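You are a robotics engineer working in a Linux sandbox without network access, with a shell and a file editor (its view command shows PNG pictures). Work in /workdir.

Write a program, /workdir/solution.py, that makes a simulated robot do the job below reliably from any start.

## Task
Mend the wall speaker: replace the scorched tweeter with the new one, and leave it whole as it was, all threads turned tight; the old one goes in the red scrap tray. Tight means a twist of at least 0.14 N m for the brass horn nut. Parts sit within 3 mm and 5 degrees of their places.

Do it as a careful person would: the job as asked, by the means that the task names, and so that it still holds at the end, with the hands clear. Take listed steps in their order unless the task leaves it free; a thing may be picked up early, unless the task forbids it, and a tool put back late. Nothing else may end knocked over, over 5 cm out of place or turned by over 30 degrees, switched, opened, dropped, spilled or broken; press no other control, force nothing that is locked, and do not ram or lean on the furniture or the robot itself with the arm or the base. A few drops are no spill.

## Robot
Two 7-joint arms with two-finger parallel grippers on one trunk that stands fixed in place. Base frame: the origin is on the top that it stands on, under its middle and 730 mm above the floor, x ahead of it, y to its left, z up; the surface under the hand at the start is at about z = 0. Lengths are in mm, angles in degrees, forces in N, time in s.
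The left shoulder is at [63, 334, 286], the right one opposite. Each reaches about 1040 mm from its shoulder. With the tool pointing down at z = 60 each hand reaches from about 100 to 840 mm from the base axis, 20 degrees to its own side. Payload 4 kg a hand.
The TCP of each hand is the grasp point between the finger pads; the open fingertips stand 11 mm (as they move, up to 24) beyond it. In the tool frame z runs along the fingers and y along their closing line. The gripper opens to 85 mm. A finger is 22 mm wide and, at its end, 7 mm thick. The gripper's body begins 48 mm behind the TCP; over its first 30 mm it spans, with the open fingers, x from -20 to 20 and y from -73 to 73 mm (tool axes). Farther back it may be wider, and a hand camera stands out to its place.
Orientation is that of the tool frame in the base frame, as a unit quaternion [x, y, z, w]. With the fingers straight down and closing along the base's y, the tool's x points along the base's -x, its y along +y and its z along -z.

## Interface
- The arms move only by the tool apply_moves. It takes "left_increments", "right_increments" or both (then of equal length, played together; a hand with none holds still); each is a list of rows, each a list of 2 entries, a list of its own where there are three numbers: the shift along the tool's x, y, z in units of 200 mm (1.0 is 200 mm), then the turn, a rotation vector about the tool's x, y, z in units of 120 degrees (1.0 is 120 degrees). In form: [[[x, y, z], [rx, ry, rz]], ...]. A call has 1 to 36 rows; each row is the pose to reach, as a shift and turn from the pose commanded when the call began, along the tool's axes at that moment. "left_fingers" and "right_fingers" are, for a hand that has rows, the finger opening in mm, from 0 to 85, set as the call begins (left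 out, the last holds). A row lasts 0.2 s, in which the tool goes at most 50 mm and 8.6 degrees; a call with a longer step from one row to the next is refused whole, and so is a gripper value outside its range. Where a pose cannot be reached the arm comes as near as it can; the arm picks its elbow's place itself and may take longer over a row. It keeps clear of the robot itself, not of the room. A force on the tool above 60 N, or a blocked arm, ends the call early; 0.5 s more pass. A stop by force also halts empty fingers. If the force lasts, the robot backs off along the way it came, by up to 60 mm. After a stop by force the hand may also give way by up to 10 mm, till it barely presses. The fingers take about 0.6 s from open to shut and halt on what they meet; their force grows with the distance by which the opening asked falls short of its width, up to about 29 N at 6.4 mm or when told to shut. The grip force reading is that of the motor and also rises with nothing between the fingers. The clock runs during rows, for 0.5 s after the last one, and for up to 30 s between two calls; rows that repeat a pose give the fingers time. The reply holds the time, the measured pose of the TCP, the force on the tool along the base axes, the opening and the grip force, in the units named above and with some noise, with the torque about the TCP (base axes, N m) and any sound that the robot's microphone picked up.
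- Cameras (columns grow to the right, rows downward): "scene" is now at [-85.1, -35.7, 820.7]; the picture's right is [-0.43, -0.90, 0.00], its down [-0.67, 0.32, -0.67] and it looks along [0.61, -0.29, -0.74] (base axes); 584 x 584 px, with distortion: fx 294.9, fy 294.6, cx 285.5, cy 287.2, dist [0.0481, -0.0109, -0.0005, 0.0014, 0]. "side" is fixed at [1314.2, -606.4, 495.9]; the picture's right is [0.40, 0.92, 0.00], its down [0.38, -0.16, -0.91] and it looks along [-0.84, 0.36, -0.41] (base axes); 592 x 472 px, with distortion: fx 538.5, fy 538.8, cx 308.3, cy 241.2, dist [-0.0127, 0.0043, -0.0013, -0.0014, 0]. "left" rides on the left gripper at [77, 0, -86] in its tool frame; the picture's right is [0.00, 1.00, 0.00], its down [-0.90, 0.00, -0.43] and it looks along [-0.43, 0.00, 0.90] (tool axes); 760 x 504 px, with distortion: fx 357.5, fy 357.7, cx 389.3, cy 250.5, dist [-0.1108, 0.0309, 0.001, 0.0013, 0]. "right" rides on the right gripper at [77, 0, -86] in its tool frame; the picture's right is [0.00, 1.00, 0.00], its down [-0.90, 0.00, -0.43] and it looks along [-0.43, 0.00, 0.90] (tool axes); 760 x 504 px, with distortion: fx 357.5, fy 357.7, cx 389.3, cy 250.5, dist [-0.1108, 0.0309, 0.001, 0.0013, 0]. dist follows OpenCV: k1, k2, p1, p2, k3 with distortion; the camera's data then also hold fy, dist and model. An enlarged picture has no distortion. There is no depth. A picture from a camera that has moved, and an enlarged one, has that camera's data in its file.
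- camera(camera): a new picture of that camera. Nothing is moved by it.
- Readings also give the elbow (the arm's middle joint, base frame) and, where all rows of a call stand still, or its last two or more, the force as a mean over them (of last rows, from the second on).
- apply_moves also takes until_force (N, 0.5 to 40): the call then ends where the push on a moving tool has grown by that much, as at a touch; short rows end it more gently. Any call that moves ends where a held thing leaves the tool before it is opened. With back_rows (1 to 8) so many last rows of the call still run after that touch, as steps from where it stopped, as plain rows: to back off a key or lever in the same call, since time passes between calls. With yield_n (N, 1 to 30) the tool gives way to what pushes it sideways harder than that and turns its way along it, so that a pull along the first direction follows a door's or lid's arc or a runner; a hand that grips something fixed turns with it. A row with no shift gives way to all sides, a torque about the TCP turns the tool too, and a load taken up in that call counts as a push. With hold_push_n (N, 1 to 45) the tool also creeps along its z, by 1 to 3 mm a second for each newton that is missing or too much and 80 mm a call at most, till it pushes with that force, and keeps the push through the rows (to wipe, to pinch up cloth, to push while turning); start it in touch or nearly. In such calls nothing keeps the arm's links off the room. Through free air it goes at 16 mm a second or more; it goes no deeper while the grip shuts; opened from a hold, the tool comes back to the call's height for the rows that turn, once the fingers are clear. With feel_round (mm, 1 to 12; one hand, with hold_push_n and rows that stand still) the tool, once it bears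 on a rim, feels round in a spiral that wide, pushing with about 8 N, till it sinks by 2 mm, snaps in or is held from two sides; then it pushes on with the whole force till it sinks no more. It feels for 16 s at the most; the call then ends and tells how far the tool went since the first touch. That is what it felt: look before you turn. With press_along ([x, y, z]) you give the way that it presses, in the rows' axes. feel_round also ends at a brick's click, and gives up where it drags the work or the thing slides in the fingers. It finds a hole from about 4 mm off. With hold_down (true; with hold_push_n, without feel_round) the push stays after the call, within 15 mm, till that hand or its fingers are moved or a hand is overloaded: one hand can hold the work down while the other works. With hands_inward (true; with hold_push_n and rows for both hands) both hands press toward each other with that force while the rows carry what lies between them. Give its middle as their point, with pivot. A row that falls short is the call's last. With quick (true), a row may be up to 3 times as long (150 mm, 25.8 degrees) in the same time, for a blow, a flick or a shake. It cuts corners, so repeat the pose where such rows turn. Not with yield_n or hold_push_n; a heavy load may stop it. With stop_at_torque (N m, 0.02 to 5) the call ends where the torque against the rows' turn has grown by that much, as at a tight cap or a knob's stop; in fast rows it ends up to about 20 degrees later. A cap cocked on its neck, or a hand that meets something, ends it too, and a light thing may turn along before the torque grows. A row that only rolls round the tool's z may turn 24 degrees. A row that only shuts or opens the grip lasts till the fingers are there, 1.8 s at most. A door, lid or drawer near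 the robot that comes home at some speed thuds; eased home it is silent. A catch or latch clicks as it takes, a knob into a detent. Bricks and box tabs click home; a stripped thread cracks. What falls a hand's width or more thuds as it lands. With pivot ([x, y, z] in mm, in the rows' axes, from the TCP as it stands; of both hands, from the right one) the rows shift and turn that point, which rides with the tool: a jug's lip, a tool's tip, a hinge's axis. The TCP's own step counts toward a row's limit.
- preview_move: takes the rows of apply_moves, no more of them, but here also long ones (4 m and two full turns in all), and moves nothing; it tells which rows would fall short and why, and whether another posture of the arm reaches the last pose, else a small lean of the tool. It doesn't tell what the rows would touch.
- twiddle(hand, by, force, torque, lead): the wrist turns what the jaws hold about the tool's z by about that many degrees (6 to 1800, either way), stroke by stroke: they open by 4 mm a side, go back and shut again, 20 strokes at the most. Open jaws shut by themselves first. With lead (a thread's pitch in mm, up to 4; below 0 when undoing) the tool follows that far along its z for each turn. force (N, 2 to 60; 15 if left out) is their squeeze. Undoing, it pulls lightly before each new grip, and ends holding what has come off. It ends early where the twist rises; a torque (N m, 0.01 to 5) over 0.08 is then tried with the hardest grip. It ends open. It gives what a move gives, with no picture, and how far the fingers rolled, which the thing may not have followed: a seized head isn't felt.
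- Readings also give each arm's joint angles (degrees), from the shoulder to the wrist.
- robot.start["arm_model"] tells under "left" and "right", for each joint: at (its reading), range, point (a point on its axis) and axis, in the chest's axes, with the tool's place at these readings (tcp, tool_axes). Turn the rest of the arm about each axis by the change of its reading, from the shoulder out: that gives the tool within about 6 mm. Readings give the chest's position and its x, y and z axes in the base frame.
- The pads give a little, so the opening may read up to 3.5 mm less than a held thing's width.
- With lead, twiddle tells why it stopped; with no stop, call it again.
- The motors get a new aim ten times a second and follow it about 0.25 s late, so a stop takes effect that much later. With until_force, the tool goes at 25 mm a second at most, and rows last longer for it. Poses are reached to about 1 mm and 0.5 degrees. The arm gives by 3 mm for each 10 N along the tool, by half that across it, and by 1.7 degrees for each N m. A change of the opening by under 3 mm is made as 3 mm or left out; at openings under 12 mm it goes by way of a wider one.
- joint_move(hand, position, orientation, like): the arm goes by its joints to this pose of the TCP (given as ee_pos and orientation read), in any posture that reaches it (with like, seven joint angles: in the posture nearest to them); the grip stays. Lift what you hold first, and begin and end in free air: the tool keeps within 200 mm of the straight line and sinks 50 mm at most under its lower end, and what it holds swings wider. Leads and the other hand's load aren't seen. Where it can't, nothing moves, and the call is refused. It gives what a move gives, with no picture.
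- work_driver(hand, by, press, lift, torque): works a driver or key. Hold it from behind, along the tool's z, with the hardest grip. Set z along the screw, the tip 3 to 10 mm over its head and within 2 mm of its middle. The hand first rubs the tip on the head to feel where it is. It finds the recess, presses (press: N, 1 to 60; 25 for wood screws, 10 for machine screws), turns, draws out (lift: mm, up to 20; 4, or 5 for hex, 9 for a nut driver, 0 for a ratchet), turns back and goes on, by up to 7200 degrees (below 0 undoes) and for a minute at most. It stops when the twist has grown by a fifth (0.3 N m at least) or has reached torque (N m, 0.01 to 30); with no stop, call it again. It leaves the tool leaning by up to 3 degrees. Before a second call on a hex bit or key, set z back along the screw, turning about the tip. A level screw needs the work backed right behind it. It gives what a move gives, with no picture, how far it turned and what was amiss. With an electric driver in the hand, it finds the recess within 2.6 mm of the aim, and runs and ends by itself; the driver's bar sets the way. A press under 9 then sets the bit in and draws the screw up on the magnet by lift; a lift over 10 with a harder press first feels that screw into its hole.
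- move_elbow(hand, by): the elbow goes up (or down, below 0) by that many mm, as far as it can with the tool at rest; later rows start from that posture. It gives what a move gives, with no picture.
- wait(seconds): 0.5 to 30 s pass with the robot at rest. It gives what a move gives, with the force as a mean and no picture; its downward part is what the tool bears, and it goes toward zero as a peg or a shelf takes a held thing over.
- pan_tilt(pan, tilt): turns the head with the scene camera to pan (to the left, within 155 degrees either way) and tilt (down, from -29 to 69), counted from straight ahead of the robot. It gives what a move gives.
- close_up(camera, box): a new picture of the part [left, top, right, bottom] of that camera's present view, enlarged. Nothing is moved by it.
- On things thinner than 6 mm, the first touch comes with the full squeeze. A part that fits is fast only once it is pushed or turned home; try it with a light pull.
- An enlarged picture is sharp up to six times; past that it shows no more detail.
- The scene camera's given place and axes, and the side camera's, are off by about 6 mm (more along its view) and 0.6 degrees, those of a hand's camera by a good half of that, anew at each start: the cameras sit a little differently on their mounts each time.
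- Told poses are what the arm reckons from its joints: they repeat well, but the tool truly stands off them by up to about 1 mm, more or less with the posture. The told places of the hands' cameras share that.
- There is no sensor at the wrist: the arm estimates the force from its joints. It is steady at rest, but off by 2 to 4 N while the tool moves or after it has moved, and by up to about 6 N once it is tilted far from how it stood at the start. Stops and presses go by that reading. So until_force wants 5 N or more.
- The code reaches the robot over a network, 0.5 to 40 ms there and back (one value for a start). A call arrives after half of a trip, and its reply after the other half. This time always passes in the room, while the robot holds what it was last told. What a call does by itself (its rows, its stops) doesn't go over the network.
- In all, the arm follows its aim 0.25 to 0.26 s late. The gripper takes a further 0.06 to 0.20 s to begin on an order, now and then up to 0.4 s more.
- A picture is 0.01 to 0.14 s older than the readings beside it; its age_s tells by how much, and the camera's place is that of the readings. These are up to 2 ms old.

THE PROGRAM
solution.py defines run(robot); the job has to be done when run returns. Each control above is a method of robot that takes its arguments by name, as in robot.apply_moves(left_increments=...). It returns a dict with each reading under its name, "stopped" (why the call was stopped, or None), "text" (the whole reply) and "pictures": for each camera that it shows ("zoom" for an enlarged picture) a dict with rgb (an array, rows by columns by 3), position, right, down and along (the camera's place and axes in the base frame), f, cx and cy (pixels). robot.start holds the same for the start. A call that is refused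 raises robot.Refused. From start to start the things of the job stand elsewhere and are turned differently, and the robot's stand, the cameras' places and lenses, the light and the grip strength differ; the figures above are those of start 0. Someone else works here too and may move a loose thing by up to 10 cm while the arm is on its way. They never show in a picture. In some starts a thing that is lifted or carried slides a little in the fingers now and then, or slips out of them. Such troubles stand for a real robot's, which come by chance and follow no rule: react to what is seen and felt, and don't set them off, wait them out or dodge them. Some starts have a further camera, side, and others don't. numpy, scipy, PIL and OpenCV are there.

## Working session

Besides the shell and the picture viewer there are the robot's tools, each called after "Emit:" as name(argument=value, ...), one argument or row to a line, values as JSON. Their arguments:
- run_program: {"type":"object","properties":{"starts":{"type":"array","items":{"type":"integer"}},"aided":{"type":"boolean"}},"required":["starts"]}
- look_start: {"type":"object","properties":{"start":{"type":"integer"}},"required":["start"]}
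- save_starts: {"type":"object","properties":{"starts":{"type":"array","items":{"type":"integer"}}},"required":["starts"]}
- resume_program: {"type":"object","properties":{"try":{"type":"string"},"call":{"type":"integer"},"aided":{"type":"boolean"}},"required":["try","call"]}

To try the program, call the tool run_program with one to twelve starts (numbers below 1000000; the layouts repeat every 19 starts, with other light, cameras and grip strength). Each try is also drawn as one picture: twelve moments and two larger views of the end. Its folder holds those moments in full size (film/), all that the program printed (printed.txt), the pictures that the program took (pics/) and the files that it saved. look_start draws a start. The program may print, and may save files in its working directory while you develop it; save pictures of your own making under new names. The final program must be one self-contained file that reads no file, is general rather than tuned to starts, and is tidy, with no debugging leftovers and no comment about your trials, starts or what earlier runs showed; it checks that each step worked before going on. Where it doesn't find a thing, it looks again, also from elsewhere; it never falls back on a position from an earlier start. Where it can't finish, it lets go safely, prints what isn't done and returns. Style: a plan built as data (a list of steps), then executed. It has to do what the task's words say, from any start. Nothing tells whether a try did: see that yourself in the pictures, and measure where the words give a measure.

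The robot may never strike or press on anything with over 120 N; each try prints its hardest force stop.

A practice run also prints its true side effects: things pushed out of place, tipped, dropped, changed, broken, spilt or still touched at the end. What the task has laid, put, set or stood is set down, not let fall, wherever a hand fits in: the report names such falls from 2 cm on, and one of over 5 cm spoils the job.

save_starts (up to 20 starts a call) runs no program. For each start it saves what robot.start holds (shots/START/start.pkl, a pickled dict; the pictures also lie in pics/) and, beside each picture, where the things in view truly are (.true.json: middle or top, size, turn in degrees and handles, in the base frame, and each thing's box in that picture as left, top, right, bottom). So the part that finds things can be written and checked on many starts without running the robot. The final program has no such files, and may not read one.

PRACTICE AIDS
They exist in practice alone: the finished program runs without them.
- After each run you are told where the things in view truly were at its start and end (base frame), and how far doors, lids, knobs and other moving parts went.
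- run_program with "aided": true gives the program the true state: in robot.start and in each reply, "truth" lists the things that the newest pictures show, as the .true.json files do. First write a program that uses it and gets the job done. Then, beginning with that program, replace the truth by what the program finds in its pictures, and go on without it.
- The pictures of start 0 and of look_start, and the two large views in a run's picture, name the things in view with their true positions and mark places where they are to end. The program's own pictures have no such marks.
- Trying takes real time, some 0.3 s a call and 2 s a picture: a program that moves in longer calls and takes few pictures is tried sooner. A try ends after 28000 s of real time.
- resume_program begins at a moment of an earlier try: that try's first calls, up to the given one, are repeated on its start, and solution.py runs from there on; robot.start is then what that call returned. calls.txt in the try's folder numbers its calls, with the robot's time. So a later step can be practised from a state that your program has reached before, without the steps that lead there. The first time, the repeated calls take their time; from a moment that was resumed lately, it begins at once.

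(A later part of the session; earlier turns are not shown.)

```bash
cd /workdir && cat src/b_vision.py; cat dev/build.sh; cat dev/debug.py
```

```text
# --------------------------------------------------------------------------------------- vision

NOMINAL_MOUNT = shift(77, 0, -86.2) @ spin(y=-25.5) @ spin(z=90)
# Brightness, green against purple and red against blue; shadows change the first most.
OPPONENT = np.array([[0.12, 0.12, 0.12], [-0.5, 1, -0.5], [0.6, 0, -0.6]], np.float32)

# How freely a fit may shift and turn a body along and about its axes x, y and z.
ON_MAT = (30, 30, 0, 0, 0, 15)
IN_FINGERS = (10, 1, 10, 0, 12, 1.5)
ANY_WAY = (10, 10, 10, 10, 10, 10)
FIXED = (0,) * 6

Match = namedtuple("Match", "keep target normal found telling")
Fit = namedtuple("Fit", "pose support seen mount")


class Shot:
    """A picture of the hand camera, with the tool's pose and the camera's place on the tool.
    Without a colour balance, the palest part of the picture is taken to be white."""

    def __init__(self, picture, mount, balance, opening):
        self.balance = balance_for(palest(picture["rgb"])) if balance is None else balance
        self.rgb = (picture["rgb"] * self.balance).astype(np.float32)
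        self.focal = np.array([picture["f"], picture.get("fy", picture["f"])])
        self.centre = np.array([picture["cx"], picture["cy"]]) - 0.5
        self.lens = np.array(picture.get("dist", np.zeros(5)), float)
        self.zoom = max(1.0, self.focal[0] / 500)
        self.tones = cv2.GaussianBlur(self.rgb, (0, 0), 0.8 * self.zoom) @ OPPONENT.T
        axes = np.column_stack([picture[k] for k in ("right", "down", "along")])
        self.tool = frame(picture["position"], axes) @ inv(NOMINAL_MOUNT)
        self.mount = mount
        self.hand = Body(hand_shape(opening), self.tool)

    @property
    def eye(self):
        return (self.tool @ self.mount)[:3, 3]

    def pixels(self, points, mount=None):
        local = carried(inv(self.tool @ (self.mount if mount is None else mount)), points)
        x, y = np.clip(local[:, :2] / np.maximum(local[:, 2:], 1e-3), -2, 2).T
        k1, k2, p1, p2, _ = self.lens
        rr = x * x + y * y
        radial = 1 + k1 * rr + k2 * rr * rr
        bent = np.column_stack([x * radial + 2 * p1 * x * y + p2 * (rr + 2 * x * x),
                                y * radial + 2 * p2 * x * y + p1 * (rr + 2 * y * y)])
        return bent * self.focal + self.centre

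    def shows(self, pixels):
        return ((pixels > 5) & (pixels < np.array(self.rgb.shape[1::-1]) - 6)).all(1)

    def likeness(self, colours, grid):
        """For each colour, how well it fits what is seen at a grid of points: 1 where no colour
        of the palette fits better."""
        where = self.pixels(grid.reshape(-1, 3)).reshape(*grid.shape[:2], 2).astype(np.float32)
        seen = hue(cv2.remap(cv2.GaussianBlur(self.rgb, (0, 0), 1), where, None, cv2.INTER_LINEAR))
        shown = self.shows(where.reshape(-1, 2)).reshape(grid.shape[:2])
        misfit = {colour: ((seen - hue(colour)) ** 2).sum(2) for colour in PALETTE}
        least = np.min(list(misfit.values()), axis=0)
        return [shown * np.exp((least - misfit[colour]) / 0.025) for colour in colours]


def palest(rgb):
    """The palest pixels of a picture that are not overexposed."""
    pixels = rgb[rgb.max(2) < 250]
    return pixels[pixels.min(1) >= np.percentile(pixels.min(1), 88)]


def balance_for(whites):
    white = np.median(whites, axis=0) + 1
    return np.clip(white.mean() / white, 0.8, 1.25)


def hue(rgb):
    """A colour in terms that change little with the light."""
    red, green, blue = np.moveaxis(np.log(np.asarray(rgb, np.float32) + 12), -1, 0)
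    return np.stack([red - green, 0.6 * (blue - green), 0.18 * green], axis=-1)


def level_grid(middle, reach, cell, z):
    steps = np.arange(-round(reach / cell), round(reach / cell) + 1) * cell
    x, y = np.meshgrid(middle[0] + steps, middle[1] + steps)
    return np.dstack([x, y, np.full_like(x, z, dtype=float)])


def find_edges(shot, body, others, reach):
    """Look across each edge of the body that should show, up to `reach` pixels to either side,
    for the change of colour that belongs there. Either face of a crease may be the brighter."""
    edges = body.shape.edges
    sight = unit(edges[:, :3] - carried(inv(body.pose), shot.eye))
    keep = abs((sight * edges[:, 6:]).sum(1)) <= math.sin(np.pi / WALL_LINES) * norm(sight[:, :2], axis=1)
    points, along = carried(body.pose, edges[keep, :3]), edges[keep, 3:6] @ body.pose[:3, :3].T
    distance = norm(points - shot.eye, axis=1)
    aside = unit(np.cross(along, points - shot.eye))
    aside *= (1.3 * shot.zoom * distance / shot.focal[0])[:, None]
    depth, colour, light = (np.split(result, 3) for result in cast(
        shot.eye, np.vstack([points, points + aside, points - aside]), [*others, body, shot.hand]))
    change = colour[1] * light[1][:, None] - colour[2] * light[2][:, None]
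    change = np.nan_to_num(change) @ OPPONENT.T
    crease = (colour[1] == colour[2]).all(1)
    pixels = shot.pixels(points)
    shown = (depth[0] > distance - 1.5) & shot.shows(pixels)
    shown &= norm(change, axis=1) > np.where(crease, 4, 12)
    keep[np.flatnonzero(keep)] = shown
    points, pixels, change, crease = points[shown], pixels[shown], change[shown], crease[shown]
    if not shown.any():
        return Match(keep, pixels, pixels, crease, crease)
    normal = unit(shot.pixels(points + 0.1 * along[shown]) - pixels) @ ((0, 1), (-1, 0))
    normal *= np.sign(((shot.pixels(points + aside[shown]) - pixels) * normal).sum(1))[:, None]

    steps = np.arange(-2 * reach - 4, 2 * reach + 5) * shot.zoom / 2
    lines = (pixels[:, None] + normal[:, None] * steps[:, None]).astype(np.float32)
    profile = cv2.remap(shot.tones, lines, None, cv2.INTER_CUBIC, borderMode=cv2.BORDER_REPLICATE)
    slope, steps = profile[:, 4:] - profile[:, :-4], steps[3:-3]
    strength = np.einsum("nkc,nc->nk", slope, unit(change))
    strength[crease] = abs(strength[crease])
    likeness = np.clip(strength / (norm(slope, axis=2) + 1e-6), 0, 1)
    before, middle, after = strength[:, :-2], strength[:, 1:-1], strength[:, 2:]
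    merit = np.where((middle >= before) & (middle > after), np.sqrt(np.maximum(middle, 0)), 0)
    merit *= likeness[:, 1:-1] ** 2 * np.exp(-0.5 * (steps / (reach * shot.zoom)) ** 2)
    best = np.arange(len(pixels)), merit.argmax(1)
    a, b, c = before[best], middle[best], after[best]
    offset = steps[best[1]] + shot.zoom / 4 * (a - c) / np.minimum(a - 2 * b + c, -1e-6)
    found = (merit[best] > 0) & (b > np.maximum(2.5, 0.06 * norm(change, axis=1)))
    return Match(keep, pixels + normal * offset[:, None], normal, found, ~crease)


def fit(shots, body, others, freedom, reaches=(12, 8, 5, 3, 2), axes=np.eye(4), mount_freedom=FIXED):
    """Move a body (and, given the freedom, the camera's mount) till its edges lie on those in
    the pictures. `support` is the share of them that do so in the end, `seen` their number."""
    pivot = frame(carried(body.pose, (0, 0, body.shape.face)), axes[:3, :3])
    spindle = np.zeros(3) if body.shape.period else body.pose[:3, 2] @ axes[:3, :3]
    scale = np.array([*freedom, *mount_freedom], float)
    free = scale > 0
    mount = shots[0].mount

    def poses(values):
        change = np.zeros(12)
        change[free] = values * scale[free]
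        change[3:6] -= (change[3:6] @ spindle) * spindle
        return (pivot @ pose(change[:3], change[3:6]) @ inv(pivot) @ body.pose,
                mount @ pose(change[6:9], change[9:]))

    def misses(values):
        place, camera = poses(values)
        return np.concatenate([
            ((shot.pixels(carried(place, body.shape.edges[match.keep, :3]), camera) - match.target)
             * match.normal).sum(1)[match.found] / shot.zoom
            for shot, match in zip(shots, matches)])

    values = np.zeros(free.sum())
    for reach in reaches:
        place, camera = poses(values)
        for shot in shots:
            shot.mount = camera
        matches = [find_edges(shot, Body(body.shape, place), others, reach) for shot in shots]
        values = least_squares(lambda v: np.r_[misses(v), v], values, loss="cauchy",
                               f_scale=max(0.5, reach / 5), max_nfev=12).x
    place, camera = poses(values)
    telling = np.concatenate([match.telling[match.found] for match in matches])
    leeway = 1.3 + body.shape.rough * shots[0].focal[0] / shots[0].zoom / norm(place[:3, 3] - shots[0].eye)
    seen = int((abs(misses(values)[telling]) < leeway).sum())
    return Fit(place, seen / max(1, sum(match.telling.sum() for match in matches)), seen, camera)


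def edge_offsets(shot, body, others):
    """How far from where it should each edge of a held body shows, of those edges that a slide
    along the fingers would move in the picture."""
    match = find_edges(shot, body, others, 3)
    points = carried(body.pose, body.shape.edges[match.keep, :3])
    off, slide = (((pixels - shot.pixels(points)) * match.normal).sum(1) / shot.zoom
                  for pixels in (match.target, shot.pixels(points + shot.tool[:3, 2])))
    offsets = np.full(len(match.keep), np.nan)
    offsets[match.keep] = np.where(match.found & (abs(slide) > 0.7), off * np.sign(slide), np.nan)
    return offsets


def sure(found, shape):
    return found.support > 0.55 and found.seen > min(45, 0.1 * len(sharp(shape.edges)))


def best_of(fits):
    return max(fits, key=lambda found: found.seen * found.support, default=None)


def candidates(shot, shape, level, others, count=6):
    """The poses, standing at this level, at which the picture looks most like the shape: its
    colours inside its outline, and its rim's colour not outside."""
    cell = float(np.clip(shape.radius / 20, 1.5, 4))
    below = shot.eye[2] - level - shape.face
    grid = level_grid(shot.eye, min(1.6 * below, 600), cell, level + shape.face)
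    colours = list({solid.colour for solid in shape.solids} & set(PALETTE))
    coarse = grid[::3, ::3].reshape(-1, 3)
    hidden = cast(shot.eye, coarse, [*others, shot.hand])[0] < norm(coarse - shot.eye, axis=1)
    hidden = hidden.reshape(grid[::3, ::3].shape[:2]).repeat(3, 0).repeat(3, 1)[:len(grid), :len(grid)]
    views = [view * ~hidden for view in shot.likeness(colours, grid)]
    patch = level_grid((0, 0), shape.radius + 4 * cell, cell, shape.face)
    best, best_yaw = np.zeros(grid.shape[:2]), np.zeros(grid.shape[:2])
    for yaw in range(0, shape.period or 1, 6):
        depth, seen, _ = cast(np.array([0, 0, 1e5]), patch.reshape(-1, 3), [Body(shape, spin(z=yaw))])
        inside = np.isfinite(depth).reshape(patch.shape[:2])
        areas = [(seen == colour).all(1).reshape(inside.shape) for colour in colours]
        rim = inside & ~ndimage.binary_erosion(inside)
        around = ndimage.binary_dilation(inside, iterations=3) & ~inside
        score = sum(cv2.filter2D(view, -1, area / np.sum(areas) - around * area[rim].mean() / around.sum(),
                                 borderType=cv2.BORDER_CONSTANT) for view, area in zip(views, areas))
        best_yaw[score > best] = yaw
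        best = np.maximum(best, score)
    peaks = np.argwhere((best > 0.2) & (best == ndimage.maximum_filter(best, 9)))
    peaks = sorted(map(tuple, peaks), key=lambda peak: -best[peak])[:count]
    return [pose((*grid[peak][:2], level), (0, 0, best_yaw[peak])) for peak in peaks]


def oddness(shot, shape, others):
    """A function of points: how much more the picture looks like the shape there than like what
    is known to be there, from -1 to 1; nought where it cannot tell."""
    step = 2
    columns, rows = (np.arange(0, size, step) for size in shot.rgb.shape[1::-1])
    slopes = (np.dstack(np.meshgrid(columns, rows)) - shot.centre) / shot.focal
    rays = cv2.undistortPoints(slopes.reshape(-1, 1, 2), np.eye(3), shot.lens).reshape(slopes.shape)
    grid = carried(shot.tool @ shot.mount, np.pad(rays, ((0, 0), (0, 0), (0, 1)), constant_values=1))
    depth, known, _ = cast(shot.eye, grid.reshape(-1, 3), [*others, shot.hand])
    depth, known = depth.reshape(grid.shape[:2]), known.reshape(grid.shape)
    likeness = dict(zip(PALETTE, shot.likeness(PALETTE, grid)))
    likeness[GREY] = np.maximum(likeness[GREY], likeness[DARK])
    own = np.max([likeness[colour] for colour in shape.colours], axis=0)
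    usual = np.sum([likeness[colour] * (known == colour).all(2) for colour in PALETTE], axis=0)
    usual = np.maximum(usual, likeness[WOOD] * np.isinf(depth))
    chart = own - usual + 0.4 * (1 - own) * (1 - usual)
    chart = np.where(np.isnan(known[..., 0]), 0.3 * (2 * own - 1), chart)
    chart = cv2.GaussianBlur(cv2.dilate(chart.astype(np.float32), np.ones((2, 2))), (0, 0), 0.7)

    def read(points):
        pixels = shot.pixels(points)
        shown = shot.shows(pixels)
        cell = tuple((pixels[:, ::-1] * shown[:, None] / step + 0.75).astype(int).T)
        return chart[cell] * (shown & (norm(points - shot.eye, axis=1) < depth[cell] + 3))

    return read


def settle(shape, charts, space):
    """The poses at which the shape best fills what is odd in the charts. Each begins at one of
    these points, in one of the shape's rests or turned any way, and takes ever smaller steps."""
    random = np.random.default_rng(0)
    points = random.permutation(shape.points)[:100] - shape.middle

    def score(places, turns):
        corners = (points @ turns.transpose(0, 2, 1) + places[:, None]).reshape(-1, 3)
        marks = np.mean([read(corners) for read in charts], axis=0) - (corners[:, 2] < MAT_LEVEL - 2)
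        return marks.reshape(len(places), -1).mean(1)

    resting = [(spin(z=yaw) @ rest)[:3, :3] for rest in shape.rests for yaw in range(0, 360, 30)]
    count, tries = len(resting) + 32, 120
    turns = Rotation.from_quat(random.normal(size=(count * tries, 4))).as_matrix()
    turns[:len(resting) * tries] = np.repeat(resting, tries, 0)
    places = random.choice(space, len(turns))
    places -= 0.7 * np.einsum("nij,nj->ni", turns, random.choice(points, len(turns)))
    freedom = np.where(np.arange(count)[:, None, None] < len(resting), UP / 2, 1)
    for spread in np.geomspace(0.25, 0.025, 11):
        scores = score(places, turns).reshape(count, -1)
        best = scores.shape[1] * np.arange(count) + scores.argmax(1)
        poses = [frame(places[k], turns[k]) @ shift(*-shape.middle) for k in best]
        moves = random.normal(size=(2, count, 20, 3)) * np.linspace(0, spread, 20)[:, None]
        places = places[best].repeat(20, 0) + moves[0].reshape(-1, 3) * shape.radius
        turns = Rotation.from_rotvec((moves[1] * freedom).reshape(-1, 3)).as_matrix() @ turns[best].repeat(20, 0)
    scores, found = scores.max(1), []
    for k in np.argsort(-scores):
        known = any(Body(shape, poses[k]).is_at(other, 6, 18) for other in found)
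        if scores[k] > max(0.15, scores.max() - 0.35) and not known:
            found.append(poses[k])
    return found[:30]


def sightings(shots, shape, others, ground):
    """For one odd thing after another over these points, fits of the shape to it, turned any way."""
    charts = [oddness(shot, shape, others) for shot in shots]
    space = np.vstack([ground + z * UP for z in range(5, 150, 6)])
    space = space[np.min([read(space) for read in charts], axis=0) > 0.45]
    height = np.min([space[:, 2] - MAT_LEVEL] + [body.distance(space) for body in others], axis=0)
    space = space[height < 2 * shape.half.min()]
    for _ in range(4):
        guesses = settle(shape, charts, space) if len(space) else []
        if not guesses:
            return
        yield [fit(shots, Body(shape, guess), others, ANY_WAY) for guess in guesses]
        space = space[Body(shape, guesses[0]).distance(space) > 12]


def green_area(shots, grid):
    """The points of a grid at which the pictures show large patches of the mat's colour."""
    green = np.any([shot.likeness([GREEN], grid)[0] > 0.9 for shot in shots], axis=0)
    patches, _ = ndimage.label(ndimage.binary_opening(green, iterations=2))
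    sizes = np.bincount(patches.ravel())[1:]
    return np.isin(patches, 1 + np.flatnonzero(sizes > max(150, 0.15 * sizes.max(initial=0))))


def find_mat(robot):
    """The middle of the mat as the head sees it, turning if it has to; None if it sees none."""
    grid = level_grid((300, 0), 900, 8, MAT_LEVEL)
    picture = robot.start["pictures"]["scene"]
    for pan in (None, -35, 35, 0):
        if pan is not None:
            robot.pan_tilt(pan=pan, tilt=45)
            picture = robot.camera(camera="scene")["pictures"]["scene"]
        green = green_area([Shot(picture, NOMINAL_MOUNT, None, 85)], grid)
        if green.any():
            return grid[green].mean(0)
    return None


class Mat:
    """The mat's outline, and what stands on it besides the known bodies."""

    CELL, REACH = 4.0, 640

    def __init__(self, shots, middle, bodies):
        grid = level_grid(middle, self.REACH, self.CELL, MAT_LEVEL)
        self.middle, self.points = middle, grid.reshape(-1, 3)
        green = green_area(shots, grid)
        if not green.any():
            raise Trouble("no mat is in sight")
        corners = cv2.convexHull(np.argwhere(green)[:, ::-1].astype(np.int32))
        whole = cv2.fillConvexPoly(np.zeros(green.shape, np.uint8), corners, 1) > 0
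        known = np.min([body.distance(self.points) for body in bodies], axis=0) < 25
        strange = ndimage.binary_opening(whole & ~green & ~known.reshape(green.shape), iterations=6)
        self.to_border, self.to_strange = self.depth_in(whole), self.depth_in(~strange)
        self.clutter = []
        for rim in cv2.findContours(strange.astype(np.uint8), cv2.RETR_EXTERNAL, cv2.CHAIN_APPROX_NONE)[0]:
            at, size, yaw = cv2.minAreaRect(grid[rim[:, 0, 1], rim[:, 0, 0], :2].astype(np.float32))
            away = heading(at - middle[:2]) - 90
            yaw = away + wrapped(yaw + 90 * (size[1] > size[0]) - away, 180)
            patch = Shape([block(VAGUE, max(size) / 2, min(size) / 2, (-1, 0), NO_EDGES)])
            self.clutter.append(Body(patch, pose((*at, MAT_LEVEL), (0, 0, yaw))))

    def depth_in(self, area):
        return self.CELL * (ndimage.distance_transform_edt(area) - ndimage.distance_transform_edt(~area))

    def read(self, chart, points):
        cells = (points[:, :2] - self.points[0, :2]) / self.CELL
        return ndimage.map_coordinates(chart, cells.T[::-1], order=1, mode="nearest")

    def inside(self, points):
        """How far each point lies inside the mat's border."""
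        return self.read(self.to_border, points)

    def open_ground(self, around, reach):
        """Points about a place that lie on or near the mat, neither in nor behind a strange thing."""
        points = level_grid(around, reach, self.CELL, 0).reshape(-1, 3)
        way = [self.read(self.to_strange, self.middle + share * (points - self.middle))
               for share in np.linspace(0.2, 1, 9)]
        return points[(self.inside(points) > -150) & (np.min(way, axis=0) > -15)]

    def distance(self, points):
        """From each point to the strange things, taken to lean back steeply from a low foot."""
        nearest = np.full(len(points), np.inf)
        for patch in self.clutter:
            local = carried(inv(patch.pose), points)
            beside = (abs(local) - patch.shape.half)[:, :2].max(1)
            above = (local[:, 2] - 35 - 1.5 * np.maximum(local[:, 1] + patch.shape.half[1], 0)) / 1.8
            nearest = np.minimum(nearest, np.maximum(beside, above))
        return np.maximum(nearest, self.read(self.to_strange, points))


cd /workdir; cat src/a_model.py src/b_vision.py src/c_arm.py src/d_job.py > solution.py
if [ "$1" != final ]; then python - "$1" <<'X' >> solution.py
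import sys
print(open('/workdir/dev/debug.py').read().replace('#OPTIONS',sys.argv[1]))
X
fi
python -m py_compile solution.py


# ======== development wrapper
import time, pickle, traceback
np.set_printoptions(suppress=True,precision=2,linewidth=200)
_log=open('log.txt','w'); _st={'pic':0,'call':0,'job':None,'fits':[]}
def _w(*a): print(*a,file=_log,flush=True)
def _S(T):
    j=_st['job']; B=j.speaker.pose if j and j.speaker.pose is not None else np.eye(4)
    B=B.copy(); B[2,3]=0; P=inv(B)@T
    return '[%.1f %.1f %.1f y%.1f t%.1f %.1f]'%(*P[:3,3],heading(P[:3,0]),*np.degrees(np.arcsin(P[2,:2].clip(-1,1))))
_call=Arm.call
def _callw(self,control,goal=None,**k):
    try: return _call(self,control,goal,**k)
    finally:
        _st['call']+=1; r=self.reply
        if control=='twiddle' and not _st.get('tw'): _st['tw']=1; _w(list(r))
        ex={a:b for a,b in k.items() if 'incr' not in a and a not in('hand','position','orientation','like')}
        extra=' '.join(l for l in r['text'].split('\n') if not l.startswith(('left','right','chest','head','time','stopped','picture')))
        _w(f"  c{_st['call']} t{r['time']:.0f}",control[:5],self.hand[0],_S(self.pose),'o%.1f'%self.read('opening'),'F',self.read('contact_force'),'q3 %d q5 %d q7 %d'%tuple(self.read('joint angles')[2::2]),ex or '',('STOP '+r['stopped'][:90]) if r['stopped'] else '',extra)
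Arm.call=_callw
_look=Arm.look
def _lookw(self,at=None):
    s=_look(self,at); _st['pic']+=1; _st['call']+=1; s.n=_st['pic']; _w(f"  c{_st['call']} PIC {s.n} zoom {s.zoom:.1f}"); return s
Arm.look=_lookw
_fit=fit
def _name(shape):
    return next((n for n,p in PARTS.items() if p.shape is shape),'speaker' if shape is SPEAKER else 'tray' if shape is TRAY else '?')
def fit(shots,body,others,freedom,*a,**k):
    f=_fit(shots,body,others,freedom,*a,**k); d=inv(body.pose)@f.pose
    _w('      fit',_name(body.shape),'p%d'%getattr(shots[0],'n',0),_S(f.pose),'d',d[:3,3],turn_of(d),'sup %.2f'%f.support,f.seen,'free',''.join('1' if x else '0' for x in freedom))
    _st['fits'].append(dict(pic=getattr(shots[0],'n',0),name=_name(body.shape),guess=body.pose,pose=f.pose,freedom=freedom,axes=k.get('axes',a[1] if len(a)>1 else np.eye(4)),mount=shots[0].mount,balance=shots[0].balance,opening=_st['job'].arm.read('opening'),others=[(_name(o.shape),o.pose) for o in others if _name(o.shape)!='?'],support=f.support))
    return f
def _wrap(n):
    f=getattr(Job,n)
    def g(self,*a,**k):
        _st['job']=self; _w('>',n,*[x for x in a if isinstance(x,str)])
        t0=time.process_time()
        if n=='search': _save(self,_st['i'],'srch')
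        try: r=f(self,*a,**k)
        except Exception as e: _w('! ',n,repr(e)); raise
        if n in('check_grip','close_on'): _w('     grip',self.grip[:3,3],'lean %.1f'%self.lean(),'seen',self.grip_as_seen[:3,3])
        if n=='best_grasp': _w('      pinch',[p is r.pinch for p in self.parts[a[0]].shape.pinches].index(True),_S(self.parts[a[0]].pose@r.hold),r.opening,'cpu %.1f'%(time.process_time()-t0))
        if n=='search': b=self.parts[a[0]]; _w('      found',_S(frame(b.middle,b.pose[:3,:3])),'tilt %.0f low %.1f'%(angle_between(b.pose[:3,2],UP),b.points[:,2].min()),'cpu %.1f'%(time.process_time()-t0))
        if n=='free_spot': _w('     ',_S(r),'tool',_S(r@inv(self.grip)),'cpu %.1f'%(time.process_time()-t0))
        if n=='survey': _w('     mount',(self.arm.mount-NOMINAL_MOUNT)[:3,3],'balance',self.arm.balance,'speaker',self.speaker.pose[:3,3],'bias',self.arm.bias)
        return r
    g.__name__=n; setattr(Job,n,g); return f,g
_m=dict(_wrap(n) for n in ('clear_the_way','survey','bring_near','lay_aside','stand_up','scrap','fit_part','screw_on','withdraw','recover','approach','close_on','check_grip','best_grasp','free_spot','put','insert','let_go','check_seated','search'))
def _save(job,i,tag='state'):
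    d=dict(last={n:b.last for n,b in job.parts.items()},pinch=[p is job.pinch for p in job.parts[job.held].shape.pinches].index(True) if job.held else 0,i=i,call=_st['call'],pic=_st['pic'],speaker=job.speaker.pose,tray=job.tray.pose,parts={n:b.pose for n,b in job.parts.items()},mat=None if job.mat is None else {**job.mat.__dict__,'clutter':[(b.shape.solids[0].half,b.pose) for b in job.mat.clutter]},
      rest={k:v for k,v in job.__dict__.items() if k not in('arm','idle_arm','pinch','speaker','tray','parts','mat')},
      arm={k:v for k,v in job.arm.__dict__.items() if k not in('robot','whole_view','reply')},view=job.arm.whole_view and {k:v for k,v in job.arm.whole_view.__dict__.items() if k!='hand'},reply={k:v for k,v in job.arm.reply.items() if k!='pictures'})
    pickle.dump(d,open(tag+'_%02d_c%d.pkl'%(i,_st['call']),'wb'))
def _restore(self,robot,middle):
    d=pickle.load(open(RESUME,'rb')); self.__dict__.update(d['rest']); _st.update(call=d['call'],pic=d['pic'],job=self)
    self.arm=Arm.__new__(Arm); self.arm.__dict__.update(d['arm']); self.arm.robot=robot; self.arm.senses=np.ones(7); self.arm.reach=self.arm.links[:2].sum()-22; self.arm.reply=d['reply']
    self.pinch=None; self.arm.whole_view=Shot.__new__(Shot); self.arm.whole_view.__dict__.update(d['view'])
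    self.speaker,self.tray=Body(SPEAKER,d['speaker']),Body(TRAY,d['tray']); self.parts={n:Body(PARTS[n].shape,p) for n,p in d['parts'].items()}
    for n,p in d.get('last',{}).items(): self.parts[n].last=p
    if self.held: sh=self.parts[self.held].shape; self.pinch=sh.pinches[d.get('pinch',0)]
    self.mat=Mat.__new__(Mat); self.mat.middle=d['speaker'][:3,3]; self.mat.__dict__.update(d['mat']); self.mat.clutter=[Body(Shape([block(VAGUE,h[0],h[1],(-1,0),NO_EDGES)]),p) for h,p in self.mat.clutter]
    for b in self.mat.clutter:
        h=b.shape.half; away=heading((b.pose-self.speaker.pose)[:3,3])-90; yaw=away+wrapped(heading(b.pose[:3,0])+90*(h[1]>h[0])-away,180)
        b.shape=Shape([block(VAGUE,h[:2].max(),h[:2].min(),(-1,0),NO_EDGES)]); b.pose=pose(b.pose[:3,3],(0,0,yaw))
_rec=Job.recover
def _recw(job,*a):
    if job.mat: _save(job,_st['i'],'rec')
    return _rec(job,*a)
Job.recover=_recw
def _step(i,f):
    def g(job,*a):
        _st['i']=i
        if _st.pop('rec',0): _rec(job,*a)
        if i>1: _save(job,i)
        _w('=== step',i,'call',_st['call']); return f(job,*a)
    g.__name__=f.__name__; return g
PLAN[:]=[(_step(i,_m.get(s[0],s[0])),*s[1:]) for i,s in enumerate(PLAN)]
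_follow=Arm.follow
def _followw(self,path,**k):
    j=_st['job']
    if DROP and j and j.held and self.load and 'until_force' not in k and len(path)>3 and len(path)!=9 and _st.get('drops',0)<MAXDROP and _st['i'] in DROPSTEPS and _st.get('dropped')!=_st['i']:
        if 'rng' not in _st: _st['rng']=np.random.default_rng(int(self.robot.start['pictures']['scene']['rgb'].sum())+SEED)
        if _st['rng'].random()<DROP*min(len(path),16):
            n=int(_st['rng'].integers(1,len(path)-1)); _follow(self,path[:n],**k); self.load=0; _st['drops']=_st.get('drops',0)+1; _st['dropped']=_st['i']
            _w('## PRACTICE DROP',j.held,_S(self.pose@j.grip)); print('practice drop',j.held,_S(self.pose@j.grip))
            _follow(self,path[n:n+2],right_fingers=self.opening+8.); self.fingers(0)
            raise Trouble('practice drop')
    return _follow(self,path,**k)
Arm.follow=_followw
DROP=0; MAXDROP=3; SEED=0; DROPSTEPS=range(20)
RESUME=None
STEPS=None
#OPTIONS
if RESUME:
    find_mat=lambda robot:0; _st['rec']='/rec_' in RESUME
    Job.__init__=_restore; PLAN[:]=PLAN[pickle.load(open(RESUME,'rb'))['i']:]
if STEPS: PLAN[:]=PLAN[:STEPS]
_run=run
def run(robot):
    t=time.time()
    try: _run(robot)
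    except BaseException: print(traceback.format_exc()[-1500:])
    pickle.dump(_st['fits'],open('fits.pkl','wb')); print('real s',int(time.time()-t))
```

```bash
cd /workdir && ls runs | tail -15; ls runs/036_start138 runs/036_start132; sh dev/build.sh "RESUME='/workdir/runs/036_start138/rec_08_c259.pkl'; STEPS=1"; cat dev/lg.sh
```

```text
035_start123
035_start124
035_start125
035_start126
035_start127
036_start128
036_start129
036_start130
036_start131
036_start132
036_start133
036_start134
036_start136
036_start138
036_start139
runs/036_start132:
calls.txt
film
film.png
fits.pkl
log.txt
pics
printed.txt
rec_04_c86.pkl
rec_08_c216.pkl
rec_08_c421.pkl
rec_08_c631.pkl
rec_08_c893.pkl
solution.py
srch_04_c92.pkl
srch_08_c1007.pkl
srch_08_c1039.pkl
srch_08_c1070.pkl
srch_08_c1101.pkl
srch_08_c222.pkl
srch_08_c250.pkl
srch_08_c281.pkl
srch_08_c312.pkl
srch_08_c343.pkl
srch_08_c374.pkl
srch_08_c408.pkl
srch_08_c426.pkl
srch_08_c456.pkl
srch_08_c488.pkl
srch_08_c519.pkl
srch_08_c552.pkl
srch_08_c583.pkl
srch_08_c618.pkl
srch_08_c636.pkl
srch_08_c667.pkl
srch_08_c698.pkl
srch_08_c729.pkl
srch_08_c760.pkl
srch_08_c809.pkl
srch_08_c864.pkl
srch_08_c898.pkl
srch_08_c944.pkl
srch_08_c975.pkl
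state_02_c19.pkl
state_03_c40.pkl
state_04_c62.pkl
state_04_c92.pkl
state_05_c127.pkl
state_06_c159.pkl
state_07_c180.pkl
state_08_c201.pkl
state_08_c222.pkl
state_08_c426.pkl
state_08_c636.pkl
state_08_c898.pkl

runs/036_start138:
calls.txt
film
film.png
fits.pkl
log.txt
pics
printed.txt
rec_04_c95.pkl
rec_06_c176.pkl
rec_08_c259.pkl
rec_08_c499.pkl
rec_08_c683.pkl
rec_08_c899.pkl
solution.py
srch_04_c101.pkl
srch_06_c182.pkl
srch_08_c1013.pkl
srch_08_c1040.pkl
srch_08_c1127.pkl
srch_08_c265.pkl
srch_08_c295.pkl
srch_08_c326.pkl
srch_08_c406.pkl
srch_08_c433.pkl
srch_08_c463.pkl
srch_08_c490.pkl
srch_08_c504.pkl
srch_08_c531.pkl
srch_08_c559.pkl
srch_08_c587.pkl
srch_08_c614.pkl
srch_08_c641.pkl
srch_08_c670.pkl
srch_08_c688.pkl
srch_08_c714.pkl
srch_08_c742.pkl
srch_08_c769.pkl
srch_08_c836.pkl
srch_08_c863.pkl
srch_08_c890.pkl
srch_08_c904.pkl
srch_08_c932.pkl
srch_08_c959.pkl
srch_08_c986.pkl
state_02_c19.pkl
state_03_c40.pkl
state_04_c101.pkl
state_04_c62.pkl
state_05_c128.pkl
state_06_c160.pkl
state_06_c182.pkl
state_07_c217.pkl
state_08_c239.pkl
state_08_c265.pkl
state_08_c504.pkl
state_08_c688.pkl
state_08_c904.pkl
#!/bin/sh
# lg.sh run [fits]
f=/workdir/runs/$1/log.txt
if [ -n "$2" ]; then cat $f; else grep -v '      fit' $f; fi | sed -e 's/stopped in row/row/; s/(right hand): the force on the tool changed.*/touch/; s/apply r //; s/right_fingers/fing/; s/until_force/uf/' | cut -c1-170
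```

Emit:
resume_program(
  try="036_start138",
  call=259,
)

```text
start 138: the program ran to its end; ended at 928 s after 45 calls; force stops 0; side effects: none; picture: runs/037_start138/film.png
truly, at the start (base frame, mm): new tweeter middle [754.0, -341.0, 29.0], turned -160.0 degrees; tweeter spacer ring middle [614.0, -407.0, 88.0], turned 135.0 degrees; horn plate middle [614.0, -407.0, 90.0], turned 135.0 degrees; brass horn nut middle [648.0, -373.0, 110.0], turned 135.0 degrees; brass horn nut middle [581.0, -441.0, 110.0], turned 135.0 degrees; tweeter guard middle [614.0, -407.0, 98.0], turned 135.0 degrees; scorched tweeter middle [614.0, -407.0, 73.0], turned 135.0 degrees; horn scrap top [408.0, -271.0, 14.0], turned 135.0 degrees; speaker leaflet middle [465.0, -589.0, 173.0], turned 135.0 degrees; repair work board middle [581.0, -479.0, 20.0], turned 135.0 degrees; wall speaker middle [663.0, -455.0, 61.0], turned 135.0 degrees; red scrap tray middle [408.0, -271.0, 25.0], turned 135.0 degrees
truly, at the end (base frame, mm): new tweeter middle [671.0, -259.0, 29.0], turned -175.0 degrees; tweeter spacer ring middle [531.0, -287.0, 16.0], turned 135.0 degrees; horn plate middle [567.0, -160.0, 30.0], turned -135.0 degrees; brass horn nut middle [706.0, -329.0, 22.0], turned 96.0 degrees; brass horn nut middle [489.0, -364.0, 22.0], turned 41.0 degrees; tweeter guard middle [468.0, -119.0, 47.0], turned 135.0 degrees; scorched tweeter middle [409.0, -267.0, 40.0], turned 112.0 degrees; horn scrap top [409.0, -272.0, 14.0], turned 135.0 degrees; red scrap tray middle [409.0, -272.0, 25.0], turned 135.0 degrees; speaker leaflet middle [465.0, -589.0, 173.0], turned 135.0 degrees; repair work board middle [581.0, -479.0, 20.0], turned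 135.0 degrees; wall speaker middle [662.0, -455.0, 61.0], turned 135.0 degrees; clip microphone box middle [444.0, 484.0, 16.0], turned 49.0 degrees
The speaker is mended.
real s 90
```

View /workdir/runs/037_start138/film.png

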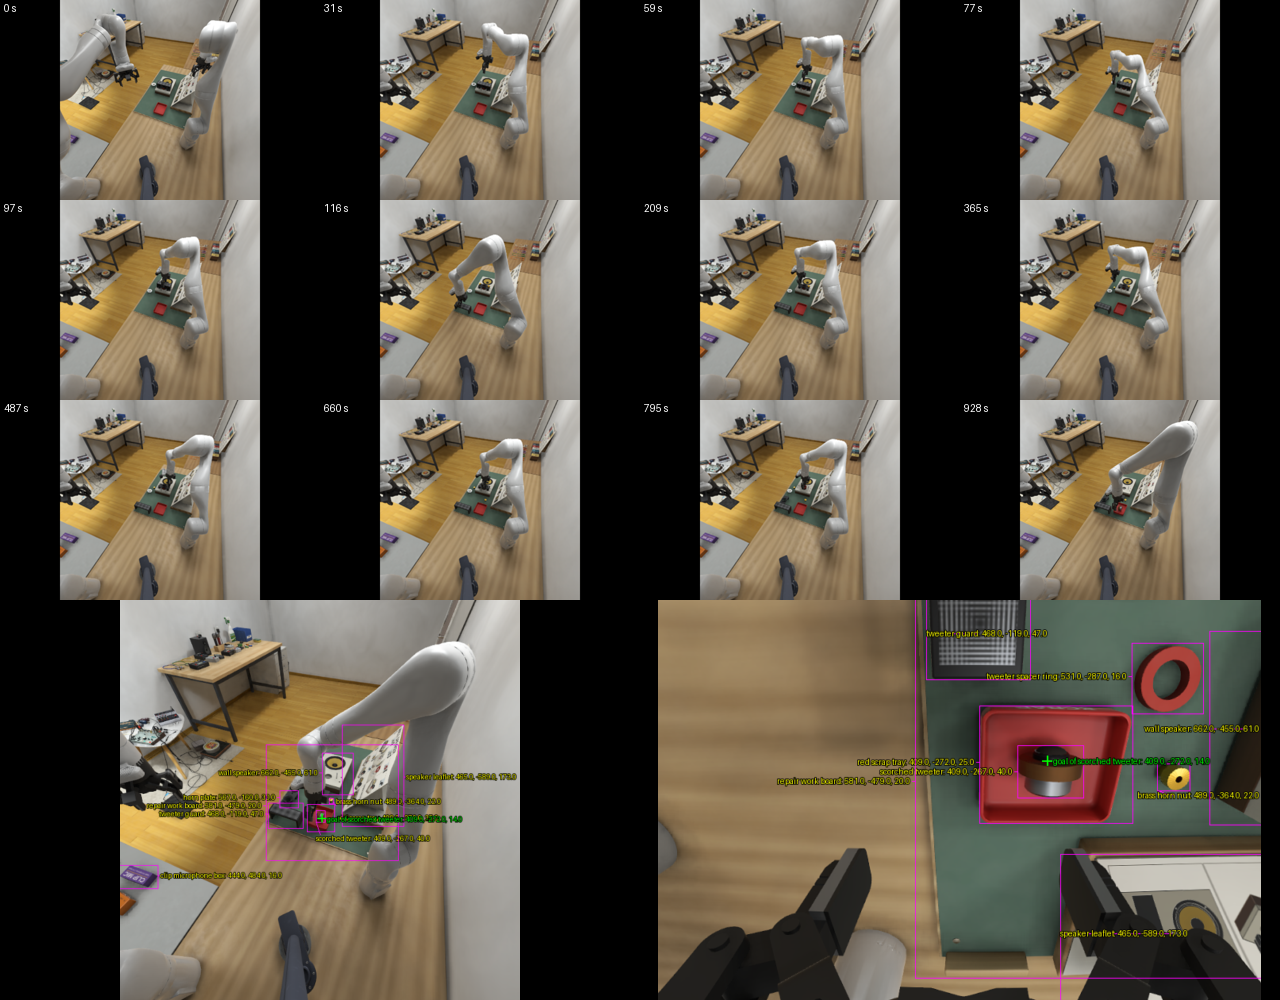

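```bash
cd /workdir && sh dev/lg.sh 037_start138 | tail -50; sh dev/build.sh "RESUME='/workdir/runs/036_start132/rec_08_c216.pkl'; STEPS=1"
```

```text
  c266 t848 [173.1 47.5 249.9 y-89.9 t0.1 0.1] o85.1 F [1.4, 0.8, 0.1] q3 -26 q5 8 q7 34 {'fing': 85.0}  
  c267 PIC 69 zoom 1.0
  c268 t850 [312.9 47.8 250.2 y-89.9 t0.1 0.1] o85.1 F [0.7, -0.9, -0.1] q3 -32 q5 4 q7 20 {'fing': 85.0}  
  c269 PIC 70 zoom 1.0
  c270 t863 [132.4 46.9 175.6 y-89.9 t0.1 0.1] o85.1 F [-1.0, 1.4, 1.3] q3 -25 q5 13 q7 34 {'fing': 85.0}  
  c271 PIC 71 zoom 2.2
  c272 t864 [272.9 47.3 175.9 y-89.9 t0.1 0.1] o85.1 F [0.9, -1.2, 0.5] q3 -28 q5 10 q7 19 {'fing': 85.0}  
  c273 PIC 72 zoom 2.3
      found [203.1 46.4 40.1 y90.1 t-0.2 -87.3] tilt 93 low 13.9 cpu 21.9
> best_grasp old tweeter
      pinch 0 [199.5 46.4 52.1 y-179.9 t-2.6 0.0] 64 cpu 0.9
  c274 t877 [273.2 46.6 210.0 y-89.9 t0.2 0.2] o85.1 F [0.4, 1.1, -0.4] q3 -29 q5 7 q7 22   
  c275 t881 joint r [194.5 46.6 209.9 y-179.8 t-2.4 0.1] o85.1 F [-0.7, 2.0, 1.1] q3 -1 q5 -1 q7 -46   
  c276 t882 [194.9 46.2 152.1 y-179.8 t-2.4 0.1] o64.0 F [-1.1, -0.6, 0.8] q3 -1 q5 -1 q7 -46 {'fing': 64.0}  
  c277 PIC 73 zoom 1.0
  c278 t884 [198.6 46.7 83.7 y-179.8 t-2.4 0.1] o64.0 F [-0.5, 1.3, 1.7] q3 0 q5 -2 q7 -46   
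  c279 PIC 74 zoom 1.0
  c280 t885 [198.5 46.1 82.4 y-179.8 t-2.4 0.1] o64.0 F [-0.5, 1.6, 2.1] q3 0 q5 -2 q7 -46   
  c281 t888 [199.9 46.3 51.6 y-179.8 t-2.4 0.2] o64.0 F [-1.0, 2.1, 1.6] q3 0 q5 -2 q7 -45 {'uf': 6}  
  c282 PIC 75 zoom 1.0
> close_on old tweeter
  c283 t890 [199.8 46.3 51.9 y-179.8 t-2.4 0.1] o51.5 F [-1.1, 2.1, 1.6] q3 0 q5 -2 q7 -45 {'fing': 0.0}  
  c284 PIC 76 zoom 1.6
     grip [-22.3    0.09  11.82] lean 90.2 seen [-20.31   0.06  12.75]
  c285 t894 [199.8 46.4 64.3 y-179.8 t-2.4 0.1] o51.5 F [0.3, 0.5, -2.5] q3 0 q5 -2 q7 -45 {'uf': 25}  
  c286 t896 [199.6 46.3 90.2 y-179.8 t-2.4 0.1] o51.5 F [0.8, 1.0, -1.5] q3 0 q5 -2 q7 -46   
  c287 t899 [241.4 44.2 181.8 y-90.3 t0.2 0.3] o51.5 F [0.4, 0.3, -2.3] q3 -24 q5 9 q7 25   
  c288 PIC 77 zoom 1.0
> put
  c289 t901 [240.7 45.5 73.7 y-89.8 t0.2 0.3] o51.5 F [0.4, 0.8, -1.0] q3 -18 q5 18 q7 17   
> check_grip
  c290 PIC 78 zoom 1.6
     grip [-22.3    0.09  11.82] lean 90.2 seen [-20.31   0.06  12.75]
  c291 t902 [240.8 45.4 66.3 y-89.8 t0.1 0.1] o51.5 F [0.5, 1.1, -0.5] q3 -17 q5 18 q7 17   
  c292 t904 [240.8 45.3 52.0 y-89.8 t0.2 0.3] o51.5 F [0.4, 1.3, 1.9] q3 -16 q5 19 q7 16 {'uf': 5} STOP row 8 touch
  c293 t905 [240.8 45.3 52.0 y-89.8 t0.2 0.2] o51.5 F [0.1, 1.3, 2.5] q3 -16 q5 19 q7 16 {'uf': 5} STOP row 3 touch
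> let_go
  c294 t907 [240.8 45.3 51.9 y-89.8 t0.2 0.2] o66.4 F [0.3, 1.2, 1.7] q3 -16 q5 19 q7 16 {'fing': 66.0}  
  c295 t908 [240.4 45.5 81.9 y-89.8 t0.2 0.3] o66.4 F [0.3, -0.4, -0.7] q3 -18 q5 17 q7 18   
  c296 t909 [240.9 46.2 126.7 y-89.8 t0.2 0.2] o66.4 F [0.1, 0.0, -0.6] q3 -22 q5 13 q7 22   
> search old tweeter
  c297 t911 [169.8 49.6 249.7 y-90.3 t0.0 -0.1] o85.1 F [-0.5, 1.2, 1.1] q3 -23 q5 7 q7 36 {'fing': 85.0}  
  c298 PIC 79 zoom 1.0
  c299 t913 [310.4 49.5 249.8 y-90.3 t0.1 0.0] o85.1 F [1.6, 0.7, 0.7] q3 -28 q5 3 q7 21 {'fing': 85.0}  
  c300 PIC 80 zoom 1.0
  c301 t926 [173.2 47.0 173.9 y-90.3 t0.0 -0.1] o85.1 F [-1.6, 0.6, 1.9] q3 -21 q5 10 q7 33 {'fing': 85.0}  
  c302 PIC 81 zoom 2.3
  c303 t928 [313.0 47.4 174.4 y-90.3 t0.1 0.0] o85.1 F [1.5, -0.1, 0.5] q3 -26 q5 8 q7 15 {'fing': 85.0}  
  c304 PIC 82 zoom 2.3
      found [243.8 46.3 40.1 y4.7 t-59.8 30.0] tilt 93 low 14.0 cpu 21.9
```

Emit:
resume_program(
  try="036_start132",
  call=216,
)

```text
start 132: the program ran to its end; ended at 883 s after 44 calls; force stops 0; side effects: none; picture: runs/038_start132/film.png
truly, at the start (base frame, mm): new tweeter middle [822.0, -671.0, 29.0], turned 153.0 degrees; tweeter spacer ring middle [614.0, -407.0, 88.0], turned 135.0 degrees; horn plate middle [614.0, -407.0, 90.0], turned 135.0 degrees; brass horn nut middle [648.0, -373.0, 110.0], turned 135.0 degrees; brass horn nut middle [581.0, -441.0, 110.0], turned 135.0 degrees; tweeter guard middle [614.0, -407.0, 98.0], turned 135.0 degrees; scorched tweeter middle [614.0, -407.0, 73.0], turned 135.0 degrees; horn scrap top [408.0, -271.0, 14.0], turned 135.0 degrees; speaker leaflet middle [465.0, -595.0, 173.0], turned 135.0 degrees; repair work board middle [581.0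, -479.0, 20.0], turned 135.0 degrees; red scrap tray middle [408.0, -271.0, 25.0], turned 135.0 degrees; wall speaker middle [663.0, -455.0, 61.0], turned 135.0 degrees
truly, at the end (base frame, mm): new tweeter middle [622.0, -252.0, 29.0], turned 153.0 degrees; tweeter spacer ring middle [565.0, -270.0, 16.0], turned 163.0 degrees; horn plate middle [551.0, -175.0, 30.0], turned 131.0 degrees; brass horn nut middle [697.0, -323.0, 22.0], turned -1.0 degrees; brass horn nut middle [496.0, -356.0, 22.0], turned 40.0 degrees; tweeter guard middle [467.0, -119.0, 47.0], turned 135.0 degrees; scorched tweeter middle [407.0, -271.0, 33.0], turned 160.0 degrees; horn scrap top [408.0, -271.0, 14.0], turned 135.0 degrees; red scrap tray middle [408.0, -271.0, 25.0], turned 135.0 degrees; repair work board middle [581.0, -479.0, 20.0], turned 135.0 degrees; speaker leaflet middle [465.0, -595.0, 173.0], turned 135.0 degrees; wall speaker middle [662.0, -455.0, 61.0], turned 135.0 degrees; clip microphone box middle [444.0, 484.0, 16.0], turned 49.0 degrees
The speaker is mended.
real s 81
```

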